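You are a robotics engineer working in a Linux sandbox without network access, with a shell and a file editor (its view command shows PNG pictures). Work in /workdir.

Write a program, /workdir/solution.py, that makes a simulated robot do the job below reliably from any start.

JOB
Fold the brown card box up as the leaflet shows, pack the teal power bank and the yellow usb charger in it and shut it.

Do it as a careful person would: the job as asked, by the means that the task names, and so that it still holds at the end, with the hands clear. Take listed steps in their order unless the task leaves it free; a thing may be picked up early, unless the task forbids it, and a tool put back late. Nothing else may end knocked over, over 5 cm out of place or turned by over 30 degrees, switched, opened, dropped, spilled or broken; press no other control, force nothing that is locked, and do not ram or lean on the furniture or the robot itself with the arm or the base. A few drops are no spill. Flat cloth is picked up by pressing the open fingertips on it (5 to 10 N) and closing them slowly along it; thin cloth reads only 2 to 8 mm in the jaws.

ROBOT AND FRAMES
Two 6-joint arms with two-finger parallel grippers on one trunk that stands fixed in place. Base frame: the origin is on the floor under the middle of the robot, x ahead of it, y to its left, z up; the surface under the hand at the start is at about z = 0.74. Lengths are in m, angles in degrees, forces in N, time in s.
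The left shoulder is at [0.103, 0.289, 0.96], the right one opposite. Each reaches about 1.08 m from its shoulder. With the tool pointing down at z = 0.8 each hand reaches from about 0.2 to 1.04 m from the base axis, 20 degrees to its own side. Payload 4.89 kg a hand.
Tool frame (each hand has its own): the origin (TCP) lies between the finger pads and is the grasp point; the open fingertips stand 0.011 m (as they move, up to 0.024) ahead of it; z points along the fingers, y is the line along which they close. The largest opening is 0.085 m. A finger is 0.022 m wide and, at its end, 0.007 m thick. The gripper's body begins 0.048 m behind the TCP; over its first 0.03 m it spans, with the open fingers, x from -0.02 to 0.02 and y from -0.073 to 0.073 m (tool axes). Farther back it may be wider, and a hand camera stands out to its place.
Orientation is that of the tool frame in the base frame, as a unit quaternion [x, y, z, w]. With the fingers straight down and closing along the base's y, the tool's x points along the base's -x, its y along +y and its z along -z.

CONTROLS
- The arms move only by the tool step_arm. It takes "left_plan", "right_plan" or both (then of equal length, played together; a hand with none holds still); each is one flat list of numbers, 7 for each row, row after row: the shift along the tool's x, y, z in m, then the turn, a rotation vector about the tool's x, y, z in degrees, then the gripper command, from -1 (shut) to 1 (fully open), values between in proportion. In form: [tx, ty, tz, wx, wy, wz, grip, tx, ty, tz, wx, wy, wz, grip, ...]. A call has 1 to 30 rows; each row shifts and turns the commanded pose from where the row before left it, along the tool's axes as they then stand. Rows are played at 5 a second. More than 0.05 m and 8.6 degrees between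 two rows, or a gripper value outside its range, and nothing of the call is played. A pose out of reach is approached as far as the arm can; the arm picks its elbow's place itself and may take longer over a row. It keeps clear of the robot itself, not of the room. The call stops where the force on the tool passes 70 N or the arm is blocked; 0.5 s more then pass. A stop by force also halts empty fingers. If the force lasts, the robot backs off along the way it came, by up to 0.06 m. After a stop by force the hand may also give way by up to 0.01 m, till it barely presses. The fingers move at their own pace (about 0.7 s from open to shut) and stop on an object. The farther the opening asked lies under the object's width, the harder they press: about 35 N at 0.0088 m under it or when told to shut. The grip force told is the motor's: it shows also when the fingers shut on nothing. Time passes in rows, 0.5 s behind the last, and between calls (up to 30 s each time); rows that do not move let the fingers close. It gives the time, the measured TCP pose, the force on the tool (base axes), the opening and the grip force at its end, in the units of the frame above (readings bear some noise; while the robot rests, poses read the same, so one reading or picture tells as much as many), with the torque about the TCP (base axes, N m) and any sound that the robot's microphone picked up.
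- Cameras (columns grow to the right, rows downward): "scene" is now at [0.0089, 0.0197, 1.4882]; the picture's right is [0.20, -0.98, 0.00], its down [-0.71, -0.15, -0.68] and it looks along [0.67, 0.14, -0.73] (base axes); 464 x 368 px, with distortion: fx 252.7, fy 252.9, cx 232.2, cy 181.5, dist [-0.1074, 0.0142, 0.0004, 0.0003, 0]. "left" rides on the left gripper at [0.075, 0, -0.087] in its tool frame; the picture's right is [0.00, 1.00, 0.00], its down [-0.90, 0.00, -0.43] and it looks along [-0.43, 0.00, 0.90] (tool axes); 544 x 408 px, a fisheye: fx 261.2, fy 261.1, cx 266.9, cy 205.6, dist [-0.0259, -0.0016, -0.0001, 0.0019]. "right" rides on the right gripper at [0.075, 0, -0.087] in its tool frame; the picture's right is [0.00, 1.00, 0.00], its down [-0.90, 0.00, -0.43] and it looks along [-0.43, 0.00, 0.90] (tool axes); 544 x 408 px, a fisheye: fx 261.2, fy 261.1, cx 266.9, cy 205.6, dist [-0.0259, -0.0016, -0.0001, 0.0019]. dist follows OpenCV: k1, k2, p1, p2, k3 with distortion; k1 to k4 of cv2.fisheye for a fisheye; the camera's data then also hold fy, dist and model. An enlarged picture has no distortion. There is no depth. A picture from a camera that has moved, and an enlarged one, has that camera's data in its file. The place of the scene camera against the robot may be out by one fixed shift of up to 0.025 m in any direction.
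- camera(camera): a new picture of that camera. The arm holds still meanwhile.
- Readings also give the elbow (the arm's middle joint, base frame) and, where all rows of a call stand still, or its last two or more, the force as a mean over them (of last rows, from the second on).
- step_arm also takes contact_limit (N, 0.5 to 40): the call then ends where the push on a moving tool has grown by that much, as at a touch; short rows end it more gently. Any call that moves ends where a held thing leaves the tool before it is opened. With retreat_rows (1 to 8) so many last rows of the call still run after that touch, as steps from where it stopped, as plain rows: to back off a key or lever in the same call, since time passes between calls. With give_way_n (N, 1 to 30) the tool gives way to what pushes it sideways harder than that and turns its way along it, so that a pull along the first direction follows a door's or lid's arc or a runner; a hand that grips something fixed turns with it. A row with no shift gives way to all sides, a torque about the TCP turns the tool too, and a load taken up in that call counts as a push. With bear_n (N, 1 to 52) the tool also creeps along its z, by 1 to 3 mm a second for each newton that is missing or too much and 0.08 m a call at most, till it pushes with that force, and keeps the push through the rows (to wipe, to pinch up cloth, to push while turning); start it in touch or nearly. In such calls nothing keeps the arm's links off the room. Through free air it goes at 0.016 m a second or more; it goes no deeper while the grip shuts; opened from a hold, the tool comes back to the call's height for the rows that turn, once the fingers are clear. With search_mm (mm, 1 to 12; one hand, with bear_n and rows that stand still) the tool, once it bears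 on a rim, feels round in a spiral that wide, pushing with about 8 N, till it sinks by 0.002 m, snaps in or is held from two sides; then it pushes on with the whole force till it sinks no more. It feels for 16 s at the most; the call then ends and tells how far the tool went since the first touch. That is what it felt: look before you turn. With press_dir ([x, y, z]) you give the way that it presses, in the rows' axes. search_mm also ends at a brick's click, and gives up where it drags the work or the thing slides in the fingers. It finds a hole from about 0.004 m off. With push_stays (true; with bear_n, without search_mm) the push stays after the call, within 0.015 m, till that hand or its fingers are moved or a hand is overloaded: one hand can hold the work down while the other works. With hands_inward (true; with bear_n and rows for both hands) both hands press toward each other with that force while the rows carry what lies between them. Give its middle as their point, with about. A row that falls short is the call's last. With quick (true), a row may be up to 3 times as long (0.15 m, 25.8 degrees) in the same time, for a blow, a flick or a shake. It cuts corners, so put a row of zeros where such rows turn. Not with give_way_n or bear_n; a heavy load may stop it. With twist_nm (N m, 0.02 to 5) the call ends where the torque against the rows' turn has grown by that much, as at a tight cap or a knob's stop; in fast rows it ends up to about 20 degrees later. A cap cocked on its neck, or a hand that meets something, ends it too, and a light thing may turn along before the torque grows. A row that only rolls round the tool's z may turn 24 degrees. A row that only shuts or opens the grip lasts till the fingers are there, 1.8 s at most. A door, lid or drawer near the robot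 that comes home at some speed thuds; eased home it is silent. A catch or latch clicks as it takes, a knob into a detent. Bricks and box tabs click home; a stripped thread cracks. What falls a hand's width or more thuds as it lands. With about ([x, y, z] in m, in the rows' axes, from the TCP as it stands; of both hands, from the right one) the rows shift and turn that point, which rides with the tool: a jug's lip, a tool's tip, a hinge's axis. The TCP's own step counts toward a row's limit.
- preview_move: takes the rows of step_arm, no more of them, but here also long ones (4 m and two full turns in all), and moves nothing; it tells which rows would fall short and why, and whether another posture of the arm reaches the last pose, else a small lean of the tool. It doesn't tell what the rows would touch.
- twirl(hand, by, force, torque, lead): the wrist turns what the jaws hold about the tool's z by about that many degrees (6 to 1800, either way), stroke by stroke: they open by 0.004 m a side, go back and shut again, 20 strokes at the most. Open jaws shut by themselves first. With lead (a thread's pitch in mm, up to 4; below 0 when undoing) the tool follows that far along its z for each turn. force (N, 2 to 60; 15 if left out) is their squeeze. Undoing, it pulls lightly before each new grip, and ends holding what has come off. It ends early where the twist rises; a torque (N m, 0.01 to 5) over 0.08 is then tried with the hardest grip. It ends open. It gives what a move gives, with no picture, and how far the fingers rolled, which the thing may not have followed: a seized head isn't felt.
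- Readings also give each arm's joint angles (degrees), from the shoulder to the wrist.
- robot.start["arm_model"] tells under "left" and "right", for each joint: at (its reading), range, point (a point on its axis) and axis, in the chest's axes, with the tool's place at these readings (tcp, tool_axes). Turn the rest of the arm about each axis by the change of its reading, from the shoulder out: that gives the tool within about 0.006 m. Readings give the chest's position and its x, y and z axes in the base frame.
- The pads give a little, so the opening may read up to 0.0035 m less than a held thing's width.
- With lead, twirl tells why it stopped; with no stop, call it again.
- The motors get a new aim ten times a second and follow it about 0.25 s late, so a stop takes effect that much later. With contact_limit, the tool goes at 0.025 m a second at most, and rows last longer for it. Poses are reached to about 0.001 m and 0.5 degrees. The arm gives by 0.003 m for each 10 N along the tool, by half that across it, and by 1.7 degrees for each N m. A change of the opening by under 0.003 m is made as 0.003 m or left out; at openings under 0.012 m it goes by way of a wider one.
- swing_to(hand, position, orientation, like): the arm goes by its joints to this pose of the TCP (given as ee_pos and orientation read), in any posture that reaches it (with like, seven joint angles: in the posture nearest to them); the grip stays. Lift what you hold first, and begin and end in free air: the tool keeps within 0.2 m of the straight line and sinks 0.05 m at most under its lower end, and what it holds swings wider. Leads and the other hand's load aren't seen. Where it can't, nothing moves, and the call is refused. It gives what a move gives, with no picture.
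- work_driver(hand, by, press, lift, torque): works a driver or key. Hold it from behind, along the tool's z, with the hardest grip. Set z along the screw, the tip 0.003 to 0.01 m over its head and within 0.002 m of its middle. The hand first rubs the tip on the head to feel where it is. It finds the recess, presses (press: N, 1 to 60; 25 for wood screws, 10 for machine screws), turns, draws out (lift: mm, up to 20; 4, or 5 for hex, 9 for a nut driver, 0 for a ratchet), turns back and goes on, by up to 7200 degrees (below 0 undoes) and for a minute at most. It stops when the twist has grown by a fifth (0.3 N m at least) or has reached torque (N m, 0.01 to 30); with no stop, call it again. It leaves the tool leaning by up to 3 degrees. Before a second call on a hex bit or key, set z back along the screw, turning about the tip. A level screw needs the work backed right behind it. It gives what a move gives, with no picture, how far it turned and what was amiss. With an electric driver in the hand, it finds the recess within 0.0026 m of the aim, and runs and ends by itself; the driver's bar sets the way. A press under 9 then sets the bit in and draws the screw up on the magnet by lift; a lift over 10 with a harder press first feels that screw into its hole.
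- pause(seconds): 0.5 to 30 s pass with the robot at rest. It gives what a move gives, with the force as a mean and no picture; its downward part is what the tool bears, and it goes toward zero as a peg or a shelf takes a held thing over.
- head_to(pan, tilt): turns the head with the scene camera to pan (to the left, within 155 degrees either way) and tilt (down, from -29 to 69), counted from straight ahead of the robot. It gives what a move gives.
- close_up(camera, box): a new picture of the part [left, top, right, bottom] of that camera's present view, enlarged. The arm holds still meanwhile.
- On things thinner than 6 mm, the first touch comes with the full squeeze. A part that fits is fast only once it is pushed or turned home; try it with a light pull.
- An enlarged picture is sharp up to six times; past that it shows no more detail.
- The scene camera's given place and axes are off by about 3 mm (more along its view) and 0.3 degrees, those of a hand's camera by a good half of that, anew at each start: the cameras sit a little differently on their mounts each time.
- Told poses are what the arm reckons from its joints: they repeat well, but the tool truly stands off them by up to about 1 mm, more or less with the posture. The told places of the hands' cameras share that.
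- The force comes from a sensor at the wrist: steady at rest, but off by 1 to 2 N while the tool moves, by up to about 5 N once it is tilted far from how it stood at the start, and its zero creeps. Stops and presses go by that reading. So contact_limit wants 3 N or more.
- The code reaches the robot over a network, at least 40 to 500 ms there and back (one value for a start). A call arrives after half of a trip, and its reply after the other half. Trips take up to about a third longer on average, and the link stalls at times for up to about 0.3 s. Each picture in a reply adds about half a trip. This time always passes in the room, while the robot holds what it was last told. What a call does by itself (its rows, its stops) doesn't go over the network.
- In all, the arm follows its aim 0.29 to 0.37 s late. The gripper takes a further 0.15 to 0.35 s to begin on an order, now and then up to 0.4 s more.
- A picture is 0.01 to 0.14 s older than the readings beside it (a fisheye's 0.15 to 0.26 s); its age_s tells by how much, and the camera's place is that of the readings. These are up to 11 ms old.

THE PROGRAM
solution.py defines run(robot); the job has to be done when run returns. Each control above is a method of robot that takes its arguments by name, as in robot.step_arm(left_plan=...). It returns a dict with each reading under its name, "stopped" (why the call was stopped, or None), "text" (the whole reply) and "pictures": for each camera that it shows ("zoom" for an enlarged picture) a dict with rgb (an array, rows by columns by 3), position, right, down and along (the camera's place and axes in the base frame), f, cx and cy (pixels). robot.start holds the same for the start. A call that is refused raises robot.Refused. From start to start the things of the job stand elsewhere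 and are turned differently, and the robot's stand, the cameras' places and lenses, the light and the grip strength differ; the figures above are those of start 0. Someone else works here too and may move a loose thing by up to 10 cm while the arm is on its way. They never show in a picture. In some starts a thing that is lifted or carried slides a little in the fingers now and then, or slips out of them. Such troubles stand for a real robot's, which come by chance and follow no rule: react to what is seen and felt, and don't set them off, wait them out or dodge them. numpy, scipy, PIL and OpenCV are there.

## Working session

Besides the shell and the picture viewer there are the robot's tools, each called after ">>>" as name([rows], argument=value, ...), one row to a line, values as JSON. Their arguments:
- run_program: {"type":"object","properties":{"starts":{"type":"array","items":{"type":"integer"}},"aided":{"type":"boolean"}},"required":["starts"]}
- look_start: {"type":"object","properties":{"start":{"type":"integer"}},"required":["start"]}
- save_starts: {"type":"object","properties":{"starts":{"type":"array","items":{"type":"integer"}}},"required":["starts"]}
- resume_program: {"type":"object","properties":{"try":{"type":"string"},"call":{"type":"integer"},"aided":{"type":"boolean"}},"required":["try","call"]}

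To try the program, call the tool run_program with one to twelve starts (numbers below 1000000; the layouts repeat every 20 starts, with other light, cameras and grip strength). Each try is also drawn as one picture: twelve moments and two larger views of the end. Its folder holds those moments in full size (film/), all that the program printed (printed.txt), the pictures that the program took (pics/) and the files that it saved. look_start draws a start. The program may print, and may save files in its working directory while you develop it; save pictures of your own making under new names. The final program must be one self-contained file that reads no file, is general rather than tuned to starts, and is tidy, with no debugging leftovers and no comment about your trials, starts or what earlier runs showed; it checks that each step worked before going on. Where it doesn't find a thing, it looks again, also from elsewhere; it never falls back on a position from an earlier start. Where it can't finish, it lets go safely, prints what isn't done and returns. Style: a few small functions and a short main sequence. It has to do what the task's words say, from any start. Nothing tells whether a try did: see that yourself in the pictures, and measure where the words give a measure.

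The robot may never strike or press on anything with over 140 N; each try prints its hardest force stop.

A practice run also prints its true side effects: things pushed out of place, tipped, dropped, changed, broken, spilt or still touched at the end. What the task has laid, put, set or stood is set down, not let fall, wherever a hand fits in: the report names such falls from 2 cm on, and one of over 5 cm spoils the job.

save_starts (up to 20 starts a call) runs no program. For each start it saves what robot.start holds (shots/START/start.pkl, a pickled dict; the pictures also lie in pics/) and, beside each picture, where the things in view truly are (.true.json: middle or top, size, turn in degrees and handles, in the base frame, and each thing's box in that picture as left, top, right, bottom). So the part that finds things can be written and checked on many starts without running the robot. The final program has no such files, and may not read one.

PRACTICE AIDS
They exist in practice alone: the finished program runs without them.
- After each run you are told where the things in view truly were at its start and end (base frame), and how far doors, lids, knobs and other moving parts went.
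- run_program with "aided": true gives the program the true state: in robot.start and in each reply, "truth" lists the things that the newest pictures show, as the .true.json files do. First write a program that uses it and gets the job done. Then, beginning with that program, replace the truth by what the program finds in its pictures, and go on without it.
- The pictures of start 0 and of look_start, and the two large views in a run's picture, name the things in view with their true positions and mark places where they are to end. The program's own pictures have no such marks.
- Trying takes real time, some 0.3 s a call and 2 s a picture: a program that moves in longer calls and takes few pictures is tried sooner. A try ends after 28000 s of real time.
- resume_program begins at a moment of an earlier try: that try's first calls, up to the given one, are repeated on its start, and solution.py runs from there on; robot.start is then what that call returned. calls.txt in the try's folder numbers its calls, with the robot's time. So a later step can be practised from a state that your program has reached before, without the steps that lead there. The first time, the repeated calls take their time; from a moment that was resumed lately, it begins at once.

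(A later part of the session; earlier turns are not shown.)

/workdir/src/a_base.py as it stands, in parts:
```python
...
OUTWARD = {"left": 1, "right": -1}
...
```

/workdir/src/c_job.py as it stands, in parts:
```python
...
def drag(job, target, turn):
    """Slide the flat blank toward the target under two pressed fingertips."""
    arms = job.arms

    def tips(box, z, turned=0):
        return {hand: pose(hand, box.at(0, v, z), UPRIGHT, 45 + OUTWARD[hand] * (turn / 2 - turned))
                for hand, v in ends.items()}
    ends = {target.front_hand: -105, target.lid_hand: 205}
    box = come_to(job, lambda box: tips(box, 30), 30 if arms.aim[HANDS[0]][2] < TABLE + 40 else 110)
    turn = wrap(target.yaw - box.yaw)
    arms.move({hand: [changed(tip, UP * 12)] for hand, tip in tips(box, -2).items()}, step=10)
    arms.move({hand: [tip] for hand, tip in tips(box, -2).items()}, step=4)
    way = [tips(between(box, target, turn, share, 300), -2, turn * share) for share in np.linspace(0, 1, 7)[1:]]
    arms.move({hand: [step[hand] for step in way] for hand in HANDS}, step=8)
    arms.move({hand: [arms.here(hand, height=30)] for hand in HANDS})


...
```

>>> run_program(starts=[8,7], aided=true)

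```text
start 8: the program ran to its end; ended at 134 s after 69 calls; force stops 0; side effects: none; picture: runs/028_start8/film.png
truly, at the start (base frame, m): brown card box middle [0.512, 0.03, 0.741], turned 146.0 degrees; teal power bank middle [0.478, 0.313, 0.751], turned -130.0 degrees; brown card box inside top [0.511, 0.028, 0.743], turned 146.0 degrees; yellow usb charger middle [0.595, -0.276, 0.751], turned -169.0 degrees; brown card box left back ear middle [0.562, -0.108, 0.741], turned to 0.0 degrees (shut 90.0, open 0.0); brown card box left lid wing middle [0.506, -0.173, 0.741], turned to 0.0 degrees (shut 90.0, open 0.0); brown card box left side middle [0.61, -0.037, 0.741], turned to 0.0 degrees (shut 90.0, open 0.0); brown card box right front ear middle [0.463, 0.17, 0.741], turned to -0.0 degrees (shut 90.0, open 0.0); leaflet middle [0.85, -0.102, 0.873], turned -86.0 degrees; brown card box lid middle [0.418, -0.11, 0.741], turned to -0.0 degrees (shut 90.0, open 0.0); brown card box back wall middle [0.463, -0.042, 0.741], turned to -0.0 degrees (shut 90.0, open 0.0); brown card box inner wall middle [0.589, 0.144, 0.741], turned to 0.0 degrees (shut 90.0, open 0.0); brown card box lid flap middle [0.375, -0.174, 0.741], turned to 0.0 degrees (shut 90.0, open 0.0); brown card box wall top middle [0.574, 0.123, 0.741], turned to -0.0 degrees (shut 90.0, open 0.0); brown card box front wall middle [0.56, 0.102, 0.741], turned to -0.0 degrees (shut 90.0, open 0.0); brown card box left front ear middle [0.66, 0.037, 0.741], turned to -0.0 degrees (shut 90.0, open 0.0)
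truly, at the end (base frame, m): brown card box middle [0.395, 0.048, 0.742], turned 179.0 degrees; teal power bank middle [0.478, 0.313, 0.751], turned -130.0 degrees; brown card box inside top [0.395, 0.047, 0.743], turned 179.0 degrees; yellow usb charger middle [0.595, -0.276, 0.751], turned -169.0 degrees; brown card box left side middle [0.514, 0.046, 0.742], turned to 0.0 degrees (shut 90.0, open 0.0); brown card box left front ear middle [0.516, 0.135, 0.742], turned to 0.0 degrees (shut 90.0, open 0.0); brown card box front wall middle [0.397, 0.135, 0.742], turned to 0.0 degrees (shut 90.0, open 0.0); brown card box left back ear middle [0.513, -0.04, 0.742], turned to 0.0 degrees (shut 90.0, open 0.0); brown card box back wall middle [0.394, -0.038, 0.742], turned to 0.0 degrees (shut 90.0, open 0.0); brown card box wall top middle [0.397, 0.161, 0.742], turned to 0.0 degrees (shut 90.0, open 0.0); brown card box right side middle [0.294, 0.05, 0.764], turned to 78.5 degrees (shut 90.0, open 0.0); brown card box inner wall middle [0.398, 0.186, 0.742], turned to 0.0 degrees (shut 90.0, open 0.0); brown card box lid flap middle [0.391, -0.197, 0.742], turned to 0.1 degrees (shut 90.0, open 0.0); brown card box right front ear middle [0.296, 0.139, 0.764], turned to 0.0 degrees (shut 90.0, open 0.0); brown card box right back ear middle [0.293, -0.036, 0.763], turned to 0.0 degrees (shut 90.0, open 0.0); brown card box left lid wing middle [0.501, -0.125, 0.742], turned to 0.0 degrees (shut 90.0, open 0.0)
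truly, parts that move: brown card box left back ear turns from 90 (shut) to 0 (open) degrees: 0 at the start, 0 to 0 on the way, 0 at the end; brown card box left lid wing turns from 90 (shut) to 0 (open) degrees: 0 at the start, 0 to 0 on the way, 0 at the end; brown card box left side turns from 90 (shut) to 0 (open) degrees: 0 at the start, 0 to 0 on the way, 0 at the end; brown card box right front ear turns from 90 (shut) to 0 (open) degrees: -0 at the start, -0 to -0 on the way, 0 at the end; brown card box lid turns from 90 (shut) to 0 (open) degrees: -0 at the start, -0 to -0 on the way, -0 at the end; brown card box back wall turns from 90 (shut) to 0 (open) degrees: -0 at the start, -0 to -0 on the way, 0 at the end; brown card box inner wall turns from 90 (shut) to 0 (open) degrees: 0 at the start, 0 to 0 on the way, 0 at the end; brown card box lid flap turns from 90 (shut) to 0 (open) degrees: 0 at the start, 0 to 0.1 on the way, 0.1 at the end

start 7: the program ran to its end; ended at 151 s after 77 calls; force stops 0; side effects: none; picture: runs/028_start7/film.png
truly, at the start (base frame, m): brown card box middle [0.541, -0.061, 0.741], turned 58.0 degrees; teal power bank middle [0.489, 0.3, 0.751], turned 134.0 degrees; brown card box inside top [0.539, -0.06, 0.743], turned 58.0 degrees; yellow usb charger middle [0.398, -0.309, 0.751], turned 118.0 degrees; brown card box right lid wing middle [0.452, 0.121, 0.741], turned to 0.0 degrees (shut 90.0, open 0.0); brown card box right back ear middle [0.529, 0.085, 0.741], turned to 0.0 degrees (shut 90.0, open 0.0); brown card box right side middle [0.603, 0.04, 0.741], turned to 0.0 degrees (shut 90.0, open 0.0); brown card box left front ear middle [0.554, -0.209, 0.741], turned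 to -0.0 degrees (shut 90.0, open 0.0); brown card box lid middle [0.397, 0.027, 0.741], turned to -0.0 degrees (shut 90.0, open 0.0); brown card box back wall middle [0.467, -0.016, 0.741], turned to -0.0 degrees (shut 90.0, open 0.0); brown card box lid flap middle [0.332, 0.067, 0.741], turned to 0.0 degrees (shut 90.0, open 0.0); brown card box left side middle [0.478, -0.163, 0.741], turned to 0.0 degrees (shut 90.0, open 0.0); brown card box right front ear middle [0.679, -0.007, 0.741], turned to -0.0 degrees (shut 90.0, open 0.0); brown card box inner wall middle [0.658, -0.134, 0.741], turned to 0.0 degrees (shut 90.0, open 0.0); brown card box wall top middle [0.637, -0.12, 0.741], turned to -0.0 degrees (shut 90.0, open 0.0); brown card box front wall middle [0.614, -0.107, 0.741], turned to -0.0 degrees (shut 90.0, open 0.0)
truly, at the end (base frame, m): brown card box middle [0.396, -0.049, 0.742], turned 1.0 degrees; teal power bank middle [0.489, 0.3, 0.751], turned 134.0 degrees; brown card box inside top [0.396, -0.047, 0.743], turned 1.0 degrees; yellow usb charger middle [0.398, -0.309, 0.751], turned 118.0 degrees; brown card box right side middle [0.515, -0.047, 0.742], turned to 0.0 degrees (shut 90.0, open 0.0); brown card box right front ear middle [0.517, -0.136, 0.742], turned to 0.0 degrees (shut 90.0, open 0.0); brown card box front wall middle [0.398, -0.136, 0.742], turned to 0.0 degrees (shut 90.0, open 0.0); brown card box right back ear middle [0.513, 0.039, 0.742], turned to 0.0 degrees (shut 90.0, open 0.0); brown card box back wall middle [0.394, 0.038, 0.742], turned to -0.0 degrees (shut 90.0, open 0.0); brown card box wall top middle [0.398, -0.162, 0.742], turned to 0.0 degrees (shut 90.0, open 0.0); brown card box left side middle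 [0.295, -0.051, 0.764], turned to 78.2 degrees (shut 90.0, open 0.0); brown card box inner wall middle [0.399, -0.187, 0.742], turned to 0.0 degrees (shut 90.0, open 0.0); brown card box lid flap middle [0.391, 0.196, 0.742], turned to 0.0 degrees (shut 90.0, open 0.0); brown card box left front ear middle [0.296, -0.14, 0.764], turned to 0.0 degrees (shut 90.0, open 0.0); brown card box left back ear middle [0.293, 0.035, 0.763], turned to 0.0 degrees (shut 90.0, open 0.0); brown card box right lid wing middle [0.501, 0.124, 0.742], turned to 0.0 degrees (shut 90.0, open 0.0)
truly, parts that move: brown card box right lid wing turns from 90 (shut) to 0 (open) degrees: 0 at the start, 0 to 0 on the way, 0 at the end; brown card box right back ear turns from 90 (shut) to 0 (open) degrees: 0 at the start, 0 to 0 on the way, 0 at the end; brown card box right side turns from 90 (shut) to 0 (open) degrees: 0 at the start, 0 to 0 on the way, 0 at the end; brown card box left front ear turns from 90 (shut) to 0 (open) degrees: -0 at the start, -0 to -0 on the way, 0 at the end; brown card box lid turns from 90 (shut) to 0 (open) degrees: -0 at the start, -0 to -0 on the way, -0 at the end; brown card box back wall turns from 90 (shut) to 0 (open) degrees: -0 at the start, -0 to -0 on the way, -0 at the end; brown card box lid flap turns from 90 (shut) to 0 (open) degrees: 0 at the start, 0 to 0 on the way, 0 at the end; brown card box left side turns from 90 (shut) to 0 (open) degrees: 0 at the start, 0 to 131.9 on the way, 78.2 at the end
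```

```bash
cd /workdir; for r in $(ls -d runs/* | tail -2); do echo $r; cat $r/log.txt; done
```

```text
runs/028_start7
[1] t=1 survey | [541. -61.  58.] 
   [13] locate err [  9.7 -12.5   0.1] agree 0.98 moved 4
   [21] locate err [  9.9 -12.    0.2] agree 0.98 moved 1
   edge [275.3  -0.4] fix [ -3.4   5.2 -10.5   0.6] err [ 0.2 -0.8  0.6]
[22] t=35 fold_side -1 | [541. -61.  58.] 
   [31] dragged [447. -62.  19.] for [392.3 -50.    0. ]
   [46] dragged [412. -53.   7.] for [392.3 -50.    0. ]
   [54] dragged [399. -50.   2.] for [392.3 -50.    0. ]
   [61] dragged [395. -49.   1.] for [392.3 -50.    0. ]
   [71] ls=132
   [76] ls=78
   [77] measured (('side', -1), 78.0) 
The box is folded, packed and shut.
[77] t=150 end [396. -49.   1.]  | locate err mean [ 2.1 -3.   0.3] sd [3.5 4.2 0.3]
runs/028_start8
[1] t=1 survey | [512.  30. 146.] 
   [13] locate err [ 7.2 -8.5  0.3] agree 0.96 moved 3
   [21] locate err [ 6.9 -8.5  0.4] agree 0.96 moved 0
   edge [275.5   4.6] fix [  4.7   9.6 -18.8  -0.1] err [0.2 1.  0.1]
[22] t=35 fold_side 1 | [512.  30. 146.] 
   [30] dragged [434.  51. 168.] for [392.7  50.  179.7]
   [38] dragged [404.  49. 176.] for [392.7  50.  179.7]
   [46] dragged [397.  49. 178.] for [392.7  50.  179.7]
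   [53] dragged [394.  48. 179.] for [392.7  50.  179.7]
   [63] rs=132
   [68] rs=78
   [69] measured (('side', 1), 80.0) 
The box is folded, packed and shut.
[69] t=134 end [395.  48. 179.]  | locate err mean [ 1.7 -0.3  0.1] sd [2.4 3.7 0.2]
```

```bash
cd /workdir; python3 - <<'E'
s=open('src/c_job.py').read()
s=s.replace('''    """Slide the flat blank toward the target under two pressed fingertips."""''','''    """Slide the flat blank under two pressed fingertips. They creep on it, so they aim past the target."""''')
s=s.replace("for share in np.linspace(0, 1, 7)[1:]]\n    arms.move","for share in np.linspace(0, 1.35, 8)[1:]]\n    arms.move")
s=s.replace("45 + OUTWARD[hand] * (turn / 2 - turned)","45 + OUTWARD[hand] * (0.67 * turn - turned)")
open('src/c_job.py','w').write(s)
E
./mk
```

```text
(no output)
```

>>> run_program(starts=[8], aided=true)

```text
start 8: the program ran to its end; ended at 374 s after 154 calls; force stops 0; side effects: none; picture: runs/029_start8/film.png
truly, at the start (base frame, m): brown card box middle [0.512, 0.03, 0.741], turned 146.0 degrees; teal power bank middle [0.478, 0.313, 0.751], turned -130.0 degrees; brown card box inside top [0.511, 0.028, 0.743], turned 146.0 degrees; yellow usb charger middle [0.595, -0.276, 0.751], turned -169.0 degrees; brown card box left back ear middle [0.562, -0.108, 0.741], turned to 0.0 degrees (shut 90.0, open 0.0); brown card box left lid wing middle [0.506, -0.173, 0.741], turned to 0.0 degrees (shut 90.0, open 0.0); brown card box left side middle [0.61, -0.037, 0.741], turned to 0.0 degrees (shut 90.0, open 0.0); brown card box right front ear middle [0.463, 0.17, 0.741], turned to -0.0 degrees (shut 90.0, open 0.0); leaflet middle [0.85, -0.102, 0.873], turned -86.0 degrees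; brown card box lid middle [0.418, -0.11, 0.741], turned to -0.0 degrees (shut 90.0, open 0.0); brown card box back wall middle [0.463, -0.042, 0.741], turned to -0.0 degrees (shut 90.0, open 0.0); brown card box inner wall middle [0.589, 0.144, 0.741], turned to 0.0 degrees (shut 90.0, open 0.0); brown card box lid flap middle [0.375, -0.174, 0.741], turned to 0.0 degrees (shut 90.0, open 0.0); brown card box wall top middle [0.574, 0.123, 0.741], turned to -0.0 degrees (shut 90.0, open 0.0); brown card box front wall middle [0.56, 0.102, 0.741], turned to -0.0 degrees (shut 90.0, open 0.0); brown card box left front ear middle [0.66, 0.037, 0.741], turned to -0.0 degrees (shut 90.0, open 0.0)
truly, at the end (base frame, m): brown card box middle [0.317, -0.051, 0.742], turned 0.0 degrees; teal power bank middle [0.478, 0.313, 0.751], turned -130.0 degrees; brown card box inside top [0.317, -0.05, 0.743], turned 0.0 degrees; yellow usb charger middle [0.595, -0.276, 0.751], turned -169.0 degrees; brown card box lid flap middle [0.318, 0.194, 0.742], turned to 0.0 degrees (shut 90.0, open 0.0); brown card box right lid wing middle [0.426, 0.119, 0.742], turned to 0.1 degrees (shut 90.0, open 0.0); brown card box lid middle [0.318, 0.117, 0.741], turned to -0.0 degrees (shut 90.0, open 0.0); brown card box right back ear middle [0.419, 0.034, 0.763], turned to 0.0 degrees (shut 90.0, open 0.0); brown card box inner wall middle [0.317, -0.19, 0.742], turned to 0.0 degrees (shut 90.0, open 0.0); brown card box left lid wing middle [0.209, 0.12, 0.742], turned to 0.1 degrees (shut 90.0, open 0.0); brown card box back wall middle [0.318, 0.035, 0.742], turned to -0.0 degrees (shut 90.0, open 0.0); brown card box right front ear middle [0.39, -0.115, 0.769], turned to 84.1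 degrees (shut 90.0, open 0.0); brown card box wall top middle [0.317, -0.164, 0.742], turned to 0.1 degrees (shut 90.0, open 0.0); brown card box front wall middle [0.317, -0.138, 0.742], turned to 0.0 degrees (shut 90.0, open 0.0); brown card box left back ear middle [0.217, 0.035, 0.764], turned to 0.0 degrees (shut 90.0, open 0.0); brown card box right side middle [0.418, -0.052, 0.764], turned to 78.4 degrees (shut 90.0, open 0.0)
truly, parts that move: brown card box left back ear turns from 90 (shut) to 0 (open) degrees: 0 at the start, 0 to 0.3 on the way, 0 at the end; brown card box left lid wing turns from 90 (shut) to 0 (open) degrees: 0 at the start, 0 to 0.1 on the way, 0.1 at the end; brown card box left side turns from 90 (shut) to 0 (open) degrees: 0 at the start, 0 to 133.6 on the way, 79.4 at the end; brown card box right front ear turns from 90 (shut) to 0 (open) degrees: -0 at the start, -0 to 142.3 on the way, 84.1 at the end; brown card box lid turns from 90 (shut) to 0 (open) degrees: -0 at the start, -0 to -0 on the way, -0 at the end; brown card box back wall turns from 90 (shut) to 0 (open) degrees: -0 at the start, -0 to 0.1 on the way, -0 at the end; brown card box inner wall turns from 90 (shut) to 0 (open) degrees: 0 at the start, 0 to 0 on the way, 0 at the end; brown card box lid flap turns from 90 (shut) to 0 (open) degrees: 0 at the start, 0 to 0.1 on the way, 0 at the end
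```

```bash
cd /workdir; for r in $(ls -d runs/* | tail -1); do echo $r; cat $r/log.txt; done
```

```text
runs/029_start8
[1] t=1 survey | [512.  30. 146.] 
   [13] locate err [ 7.3 -8.   0.4] agree 0.96 moved 2
   [21] locate err [ 7.8 -8.8  0.1] agree 0.96 moved 1
   edge [275.9   5.1] fix [  4.4   8.5 -18.7  -0. ] err [-0.   0.8  0.1]
[22] t=35 fold_side 1 | [512.  30. 146.] 
   [31] dragged [409.  61. 175.] for [393.2  50.  179.7]
   [39] dragged [392.  47. 180.] for [393.2  50.  179.7]
   [49] rs=132
   [54] rs=78
   [55] measured (('side', 1), 80.0) 
[55] t=119 fold_side -1 | [393.  47. 180.] 
   [77] ls=134
   [82] ls=79
   [83] measured (('side', -1), 78.0) 
[83] t=198 fold_front_ears | [393. -49.   0.] 
   [92] lfe=146 ls=83
   [98] lfe=87 ls=78 rfe=142 rs=75
   [103] rfe=84
   [104] measured (('front ear', -1), 86.0) (('front ear', 1), 80.0) 
[104] t=268 raise_front | [393. -49.   0.] 
   [122] right hand out of reach, approached as far as the arm can: row 15 (row 15: the arm would meet the robot's body; short by 0.008 m and 3.0 degrees)
   [123] right hand out of reach, approached as far as the arm can: row 3 (row 3: the arm would meet the robot's body; short by 0.004 m and 0.0 degrees)
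   [124] right hand out of reach, approached as far as the arm can: row 1 (row 1: the arm would meet the robot's body; short by 0.005 m and 0.0 degrees)
   [125] right hand out of reach, approached as far as the arm can: row 1 (row 1: the arm would meet the robot's body; short by 0.003 m and 0.0 degrees)
   [126] rs=90
   [127] right hand out of reach, approached as far as the arm can: row 2 (row 2: the arm would meet the robot's body; short by 0.009 m and 0.0 degrees)
   [130] measured ('front', -2.0) 
raise front: the front wall stands at -2 degrees
   [135] locate err [ 2.8 -0.8  0.3] agree 0.98 moved 2
   [138] locate err [ 2.6 -0.9  0.1] agree 0.99 moved 0
raise front: the side wall is not in the fingers
   [145] locate err [ 2.6 -1.   0.1] agree 0.98 moved 0
   [148] locate err [ 2.6 -0.9  0.2] agree 0.99 moved 0
raise front: the side wall is not in the fingers
The box is not finished: it got no further than this step: raise front.
[154] t=374 end [317. -51.   0.] rs=78 | locate err mean [ 1.7 -0.5  0.1] sd [2.  2.6 0.2]
```

```bash
cd /workdir; sed -n '119,143p' runs/029_start8/full.txt | cut -c1-230
```

```text
[119] step_arm [317. -51.   0.] lfe=87 ls=79 rfe=84 rs=90 [413.5 -20.5 778.3][-0.2 -0.9  1. ]2.9 [ 449.9 -340.2  943.6][0.6 1.  1.5]0.0
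[120] close_up [317. -51.   0.] lfe=87 ls=79 rfe=84 rs=90 
[121] step_arm [317. -52.   0.] lfe=87 ls=79 rfe=84 rs=90 [413.7 -20.7 778.3][-1.8 -0.7 10.9]2.9 [ 449.8 -340.2  943.7][0.7 1.3 1.5]0.0
[122] step_arm [317. -52.   0.] lfe=87 ls=79 rfe=84 rs=90 [413.8 -20.6 778.2][-2.  -0.1 11. ]2.9 [ 281.4 -280.4  881.4][1.4 0.6 1.9]0.0
[123] step_arm [317. -52.   0.] lfe=87 ls=79 rfe=84 rs=90 [413.8 -20.6 778.2][-1.7 -1.3 10.1]2.9 [ 281.2 -265.7  854.5][1.6 0.6 3. ]0.0
[124] step_arm [317. -52.   0.] lfe=87 ls=79 rfe=84 rs=90 [413.8 -20.7 778.2][-1.2 -0.7 10. ]2.9 [ 281.  -265.5  854.5][1.5 0.5 2.8]0.0
[125] step_arm [317. -52.   0.] lfe=87 ls=79 rfe=84 rs=90 [413.8 -20.7 778.2][-1.4 -0.6  9.8]2.9 [ 281.8 -261.9  854.6][0.8 0.9 2. ]0.0
[126] pause [317. -52.   0.] lfe=87 ls=79 rfe=84 rs=90 [413.9 -20.7 778.1][-1.5 -0.7 10.6]2.9 [ 281.7 -261.7  854.6][0.8 0.6 1.8]0.0
[127] step_arm [317. -52.   0.] lfe=87 ls=79 rfe=84 rs=90 [413.9 -20.7 778.1][-1.4 -1.4  9.7]2.9 [ 281.7 -261.7  854.6][0.9 0.9 1.9]0.0
[128] step_arm [317. -52.   0.] lfe=87 ls=79 rfe=84 rs=90 [413.9 -20.7 778.1][-1.4 -1.3  9.6]2.9 [ 279.6 -281.3  866. ][1.3 1.3 2.3]0.0
[129] step_arm [317. -52.   0.] lfe=87 ls=79 rfe=84 rs=90 [414.  -20.8 778.1][-1.8 -1.3 10.7]2.9 [ 469.4 -429.2  991.4][0.4 1.3 0.5]0.0
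[130] close_up [317. -52.   0.] lfe=87 ls=79 rfe=84 rs=90 
[131] step_arm [317. -51.   0.] lfe=87 ls=79 rfe=84 rs=78 [413.9 -20.7 778.1][-0.5 -1.7  0.7]22.9 [ 469.4 -429.3  991.4][0.4 1.1 0.5]0.0
[132] step_arm [317. -51.   0.] lfe=87 ls=79 rfe=84 rs=78 [413.5  -3.4 810. ][-1.  -1.4  0.1]22.9 [ 469.3 -429.2  991.4][0.4 1.1 0.5]0.0
[133] step_arm [317. -51.   0.] lfe=87 ls=79 rfe=84 rs=78 [413.3  -3.4 810.9][-1.5 -1.4  0.1]22.9 [ 474.7 -427.3 1031.3][ 0.7  0.7 -0.2]0.0
[134] step_arm [317. -51.   0.] lfe=87 ls=79 rfe=84 rs=78 [448.3 340.3 942.8][-0.2 -1.   1.2]0.0 [ 469.1 -429.1  991.5][1.6 0.1 0.5]0.0
[135] close_up [317. -51.   0.] lfe=87 ls=79 rfe=84 rs=78 
[136] step_arm [317. -51.   0.] lfe=87 ls=79 rfe=84 rs=78 [448.3 340.2 942.9][-0.3 -0.8  0.9]0.0 [ 469.1 -429.   991.5][1.7 0.2 0.6]0.0
[137] step_arm [317. -51.   0.] lfe=87 ls=79 rfe=84 rs=78 [448.3 340.2 942.9][-0.6 -1.1  1. ]0.0 [ 286.9 -103.6  879.3][0.3 0.6 0.7]40.3
[138] close_up [317. -51.   0.] lfe=87 ls=79 rfe=84 rs=78 
[139] step_arm [317. -51.   0.] lfe=87 ls=79 rfe=84 rs=78 [448.4 340.2 942.9][-0.7 -1.   1. ]0.0 [ 287.2 -103.9  875.3][0.6 1.  0.7]40.3
[140] step_arm [317. -51.   0.] lfe=87 ls=79 rfe=84 rs=78 [448.4 340.2 942.9][-0.7 -1.1  0.8]0.0 [ 281.4 -105.9  834.1][1.  0.9 0.3]40.3
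[141] step_arm [317. -51.   0.] lfe=87 ls=79 rfe=84 rs=78 [448.3 340.2 942.9][-0.6 -1.2  0.6]0.0 [ 288.5 -107.3  835.3][0.2 0.7 0.1]0.0
[142] step_arm [317. -51.   0.] lfe=87 ls=79 rfe=84 rs=78 [448.4 340.3 982.7][-0.3 -1.  -0.2]0.0 [ 288.4 -107.3  835.3][0.1 0.7 0.1]0.0
[143] step_arm [317. -51.   0.] lfe=87 ls=79 rfe=84 rs=78 [448.4 340.2 982.5][-0.5 -1.1 -0.6]0.0 [ 293.6 -105.9  874.6][0.9 1.  0.1]0.0
```

View /workdir/runs/029_start8/film.png

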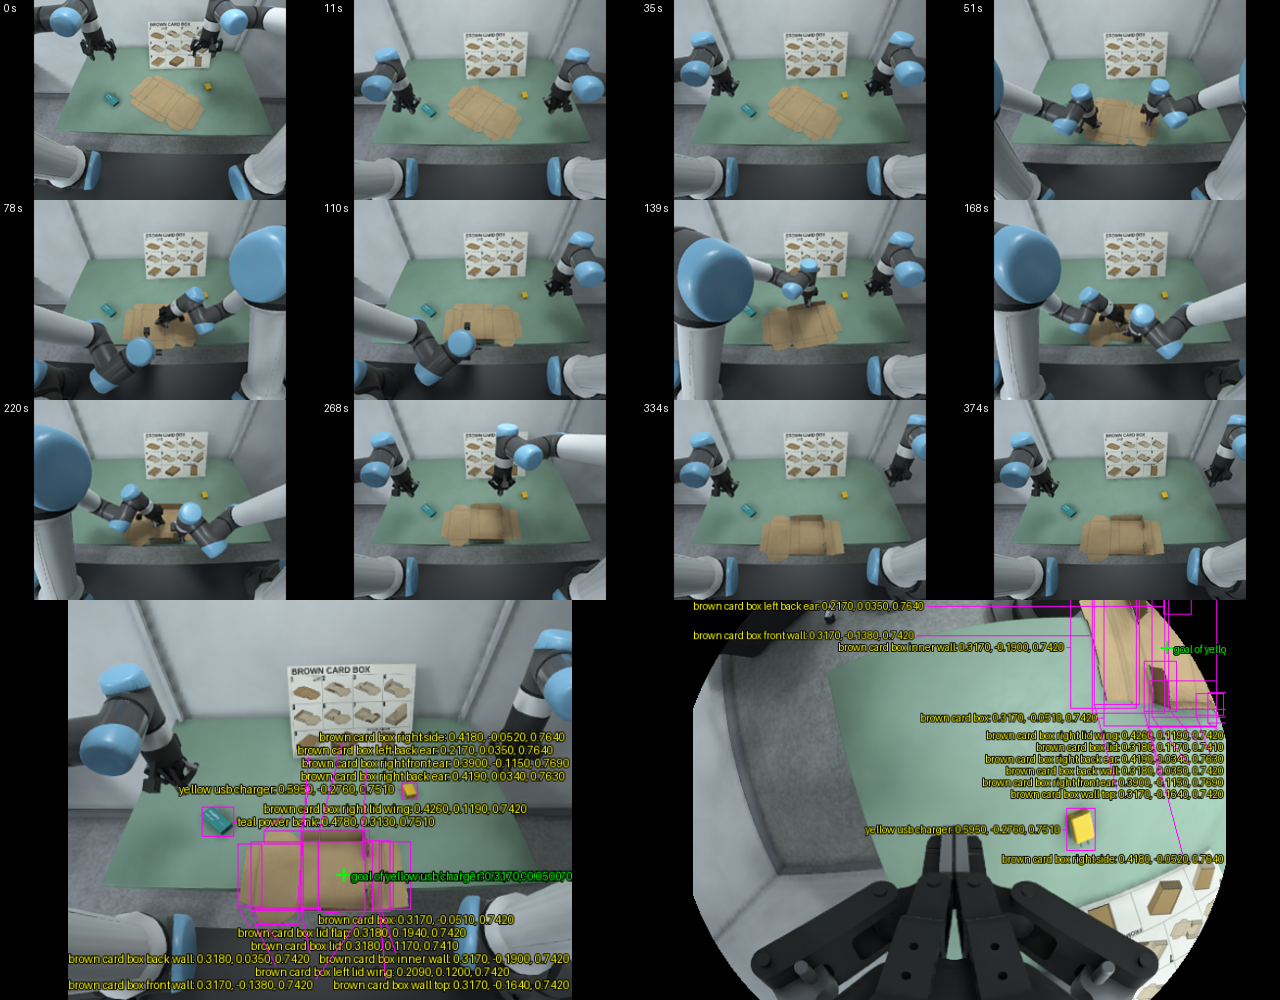

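```bash
cd /workdir && ls && wc -l src/*.py && cat src/a_base.py
```

```text
__pycache__
devcv.py
lib.py
mk
old
pics
res.py
runs
sheet.py
shots
solution.py
src
start0
steps.py
  266 src/a_base.py
  128 src/b_vision.py
  684 src/c_job.py
   65 src/z_dev.py
 1143 total
"""Fold the card box as its leaflet shows, pack the power bank and the charger, and shut it.

Flat panels are lifted from below where they overhang the table's near edge, and are bent past
their final angle because the card springs back. Lengths are in mm and angles in degrees.
"""
import re
from collections import namedtuple

import cv2
import numpy as np
from scipy.optimize import minimize
from scipy.spatial.transform import Rotation

TABLE = 740.0
UP = np.array([0.0, 0.0, 1.0])
HANDS = ("left", "right")
OUTWARD = {"left": 1, "right": -1}
UPRIGHT = np.zeros(3)


class Setback(Exception):
    """A step did not go as it should."""


def require(condition, problem):
    if not condition:
        raise Setback(problem)


def sin(angle):
    return np.sin(np.radians(angle))


def cos(angle):
    return np.cos(np.radians(angle))


def wrap(angle):
    return (angle + 180) % 360 - 180


def heading(angle):
    return np.array([cos(angle), sin(angle), 0.0])


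def spin(vector):
    return Rotation.from_rotvec(vector, degrees=True).as_matrix()


# ---------------------------------------------------------------- shapes

def mirrored(*half):
    return [*half, *[(-x, y) for x, y in reversed(half)]]


def blank_panels():
    """name: (parent, point on the crease, direction away from it, outline); y points to the lid."""
    panels = {
        "base": (None, (0, 0), (0, 0), mirrored((96.5, -64.1), (96.5, 64.1))),
        "front": ("base", (0, -64.1), (0, -1), mirrored((98, -64.1), (98, -109.1))),
        "top": ("front", (0, -109.1), (0, -1), mirrored((93, -109.1), (93, -116))),
        "inner": ("top", (0, -116), (0, -1), mirrored((92, -116), (91, -158), (71, -159.5))),
        "back": ("base", (0, 64.1), (0, 1), mirrored((96.2, 64.1), (96.2, 109.1))),
        "lid": ("back", (0, 109.1), (0, 1), mirrored((92.3, 109.1), (92.3, 227.1))),
        "flap": ("lid", (0, 227.1), (0, 1), mirrored((87, 227.1), (75.7, 263.6))),
    }
    side = [(96.5, -61), (141, -61), (141, 61), (96.5, 61)]
    front_ear = [(99.3, -60.7), (139.2, -60.7), (139.2, -97), (129, -118), (99.3, -118)]
    back_ear = [(99.3, 60.7), (139.2, 60.7), (139.2, 92), (129, 113.3), (99.3, 113.3)]
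    wing = [(92, 116), (100, 118.6), (109, 125), (117.5, 135.4), (128, 156), (128, 206), (92, 220.6)]
    for s in (1, -1):
        for name, parent, point, out, outline in (
                ("side", "base", (96.5 * s, 0), (s, 0), side),
                ("front ear", ("side", s), (0, -60.7), (0, -1), front_ear),
                ("back ear", ("side", s), (0, 60.7), (0, 1), back_ear),
                ("wing", "lid", (92 * s, 0), (s, 0), wing)):
            panels[name, s] = (parent, point, out, [(x * s, y) for x, y in outline])
    return panels


PANELS = blank_panels()
Item = namedtuple("Item", "name colour size slot across")
ITEMS = (Item("power bank", (-0.50, 0.12, 0.16), (98, 44, 22), -31, True),
         Item("charger", (0.36, -0.95, 0.30), (43, 33, 22), 55, False))


def slab(outline, height):
    return np.array([(x, y, z) for x, y in outline for z in (0, height)], float)


def card_solids(folds):
    """The corners of each panel in the box's own frame, with the creases bent by `folds`."""
    frames, solids = {None: (np.eye(3), np.zeros(3))}, []
    for name, (parent, point, out, outline) in PANELS.items():
        turn, shift = frames[parent]
        bend, pivot = spin(np.cross([*out, 0], UP) * folds.get(name, 0)), np.array([*point, 1.5])
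        frames[name] = turn, shift = turn @ bend, shift + turn @ (pivot - bend @ pivot)
        solids.append(slab(outline, 3) @ turn.T + shift)
    return solids


def item_solids(size):
    x, y = size[0] / 2 - 0.7, size[1] / 2 - 1.2
    return [slab(mirrored((x - 3, -y), (x, 3 - y), (x, y - 3), (x - 3, y)), size[2] - 1)]


def placed(solids, x, y, yaw, z=TABLE):
    turn = spin(UP * yaw).T
    return [corners @ turn + (x, y, z) for corners in solids]


class Box:
    """Where the box lies. U points across it toward the robot, V along it toward the lid."""

    def __init__(self, x, y, yaw):
        self.pose = np.array([x, y, wrap(yaw)])
        self.centre, self.yaw = np.array([x, y, TABLE]), wrap(yaw)
        self.near = 1 if cos(yaw) < 0 else -1
        self.U, self.V = heading(yaw) * self.near, heading(yaw + 90)
        self.front_hand, self.lid_hand = HANDS if self.V[1] < 0 else HANDS[::-1]

    def at(self, u, v, z=0):
        return self.centre + u * self.U + v * self.V + z * UP

    def offset(self, other):
        """How far the other pose is off, at the worse of the box's two ends."""
        return max(np.linalg.norm(self.at(0, v) - other.at(0, v)) for v in (-100, 200))


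# ---------------------------------------------------------------- arms
# A hand pose is [fingertip x, y, z, lean x, lean y, camera bearing, opening]. The lean is the
# tilt of the wrist away from upright; bearing 0 is toward the robot, 90 to the arm's own side.

def attitude(hand, lean, bearing):
    x = np.array([-cos(bearing), OUTWARD[hand] * sin(bearing), 0])
    return spin([-lean[1], lean[0], 0]) @ np.column_stack([x, np.cross(x, UP), -UP])


def bearing_of(hand, direction):
    return (np.degrees(np.arctan2(OUTWARD[hand] * direction[1], -direction[0])) + 135) % 360 - 135


def tip_length(opening):
    """How far the fingertips stand ahead of the TCP."""
    return np.sqrt(57.5 ** 2 - (opening / 2 - 5.7) ** 2) - 33.6


def pose(hand, point, lean, camera, opening=0, edge=0):
    """The fingertips at `point`: their middle, or with edge = 1 or -1 their edge toward or away
    from the camera. `camera` is the camera's bearing or direction."""
    bearing = camera if np.isscalar(camera) else bearing_of(hand, camera)
    return np.r_[point - attitude(hand, lean, bearing)[:, 0] * 11 * edge, lean[:2], bearing, opening]


def changed(base, shift=0, height=None, opening=None):
    new = base.copy()
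    new[:3] += shift
    if height is not None:
        new[2] = TABLE + height
    if opening is not None:
        new[6] = opening
    return new


class Arms:
    """Turns hand poses into rows of step_arm and keeps the latest readings."""

    def __init__(self, robot):
        self.robot, self.aim, self.tool, self.clicks = robot, {}, {}, 0
        self.wait(0.5)
        for hand in HANDS:
            self.adopt(hand, self.width(hand))

    def wait(self, seconds):
        self.reading = self.robot.pause(seconds=seconds)
        self.clicks += self.reading["text"].count("click")

    def width(self, hand):
        return self.reading[hand + "_grip_width"] * 1000

    def force(self, hand):
        return np.array(self.reading[hand + "_wrist_force"])

    def adopt(self, hand, opening):
        """Go on from the measured pose."""
        place = np.array(self.reading[hand + "_ee_pos"]) * 1000
        axes = Rotation.from_quat(self.reading[hand + "_orientation"]).as_matrix()
        level = np.hypot(*axes[:2, 2]) + 1e-9
        lean = -axes[:2, 2] / level * np.degrees(np.arctan2(level, -axes[2, 2]))
        bearing = bearing_of(hand, spin([lean[1], -lean[0], 0]) @ axes[:, 0])
        self.tool[hand] = place, axes
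        self.aim[hand] = np.r_[place + axes[:, 2] * tip_length(opening), lean, bearing, opening]

    def path(self, hand, poses, step, turn):
        path = [self.aim[hand]]
        for goal in poses:
            gap = goal - path[-1]
            rows = np.linalg.norm(gap[:3]) / step, (np.hypot(*gap[3:5]) + abs(gap[5])) / turn, abs(gap[6]) / 25
            path += list(np.linspace(path[-1], goal, int(np.ceil(max(1, *rows))) + 1)[1:])
        return path[1:]

    def rows(self, hand, path):
        rows = []
        for aim in path:
            (place, axes), new_axes = self.tool[hand], attitude(hand, aim[3:5], aim[5])
            new_place = aim[:3] - new_axes[:, 2] * tip_length(aim[6])
            rows += [*(axes.T @ (new_place - place) / 1000),
                     *Rotation.from_matrix(axes.T @ new_axes).as_rotvec(degrees=True),
                     np.clip(aim[6] / 42.5 - 1, -1, 1)]
            self.tool[hand], self.aim[hand] = (new_place, new_axes), aim
        return [round(float(value), 6) for value in rows]

    def move(self, plans, step=35, turn=8, limit=None):
        """Play the hands' poses together. With a force `limit`, tell whether a touch ended it."""
        paths = {hand: self.path(hand, poses, step, turn) for hand, poses in plans.items()}
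        length, done = max(map(len, paths.values())), 0
        while done < length:
            order = {hand + "_plan": self.rows(hand, (path + path[-1:] * (length - len(path)))[done:done + 30])
                     for hand, path in paths.items()}
            self.reading = self.robot.step_arm(**order, **({"contact_limit": limit} if limit else {}))
            self.clicks += self.reading["text"].count("click")
            stop = self.reading["stopped"]
            if not stop:
                done += 30
                continue
            for hand in paths:
                self.adopt(hand, self.aim[hand][6])
            if "held thing left" not in stop:
                require(limit, f"the arm was stopped ({stop})")
                return True
            done += max(1, int(re.search(r"row (\d+)", self.reading["text"]).group(1)) - 1)
        return False

    def go(self, hand, *poses, **options):
        return self.move({hand: poses}, **options)

    def here(self, hand, shift=0, height=None, opening=None):
        return changed(self.aim[hand], shift, height, opening)

    def travel(self, goals, height=110):
        """Up to a clear height, across, and down to the goals."""
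        self.move({hand: [self.here(hand, height=max(height, self.aim[hand][2] - TABLE)),
                          changed(goal, height=max(height, goal[2] - TABLE)), goal]
                   for hand, goal in goals.items()})

    def set_jaws(self, hand, opening):
        self.go(hand, *[self.here(hand, opening=opening)] * 4)
        return self.width(hand)

    def rest(self, *hands, height=180):
        self.travel({hand: pose(hand, np.array([450, 340 * OUTWARD[hand], TABLE + 180]), UPRIGHT, 0)
                     for hand in hands}, height)

    def picture_from(self, hand, point, height, bearing=0, clear=110):
        """A picture with the hand's camera this far above a point of the table."""
        toward_fingers = -attitude(hand, UPRIGHT, bearing)[:, 0]
        lean = toward_fingers * 8
        tip = point + UP * height + attitude(hand, lean, bearing) @ (-75, 0, 87 + tip_length(0))
        self.travel({hand: pose(hand, tip, lean, bearing)}, clear)
        return self.picture(hand)

    def picture(self, camera):
        if camera in HANDS:
            self.wait(0.5)
        return self.robot.camera(camera=camera)["pictures"][camera]
```

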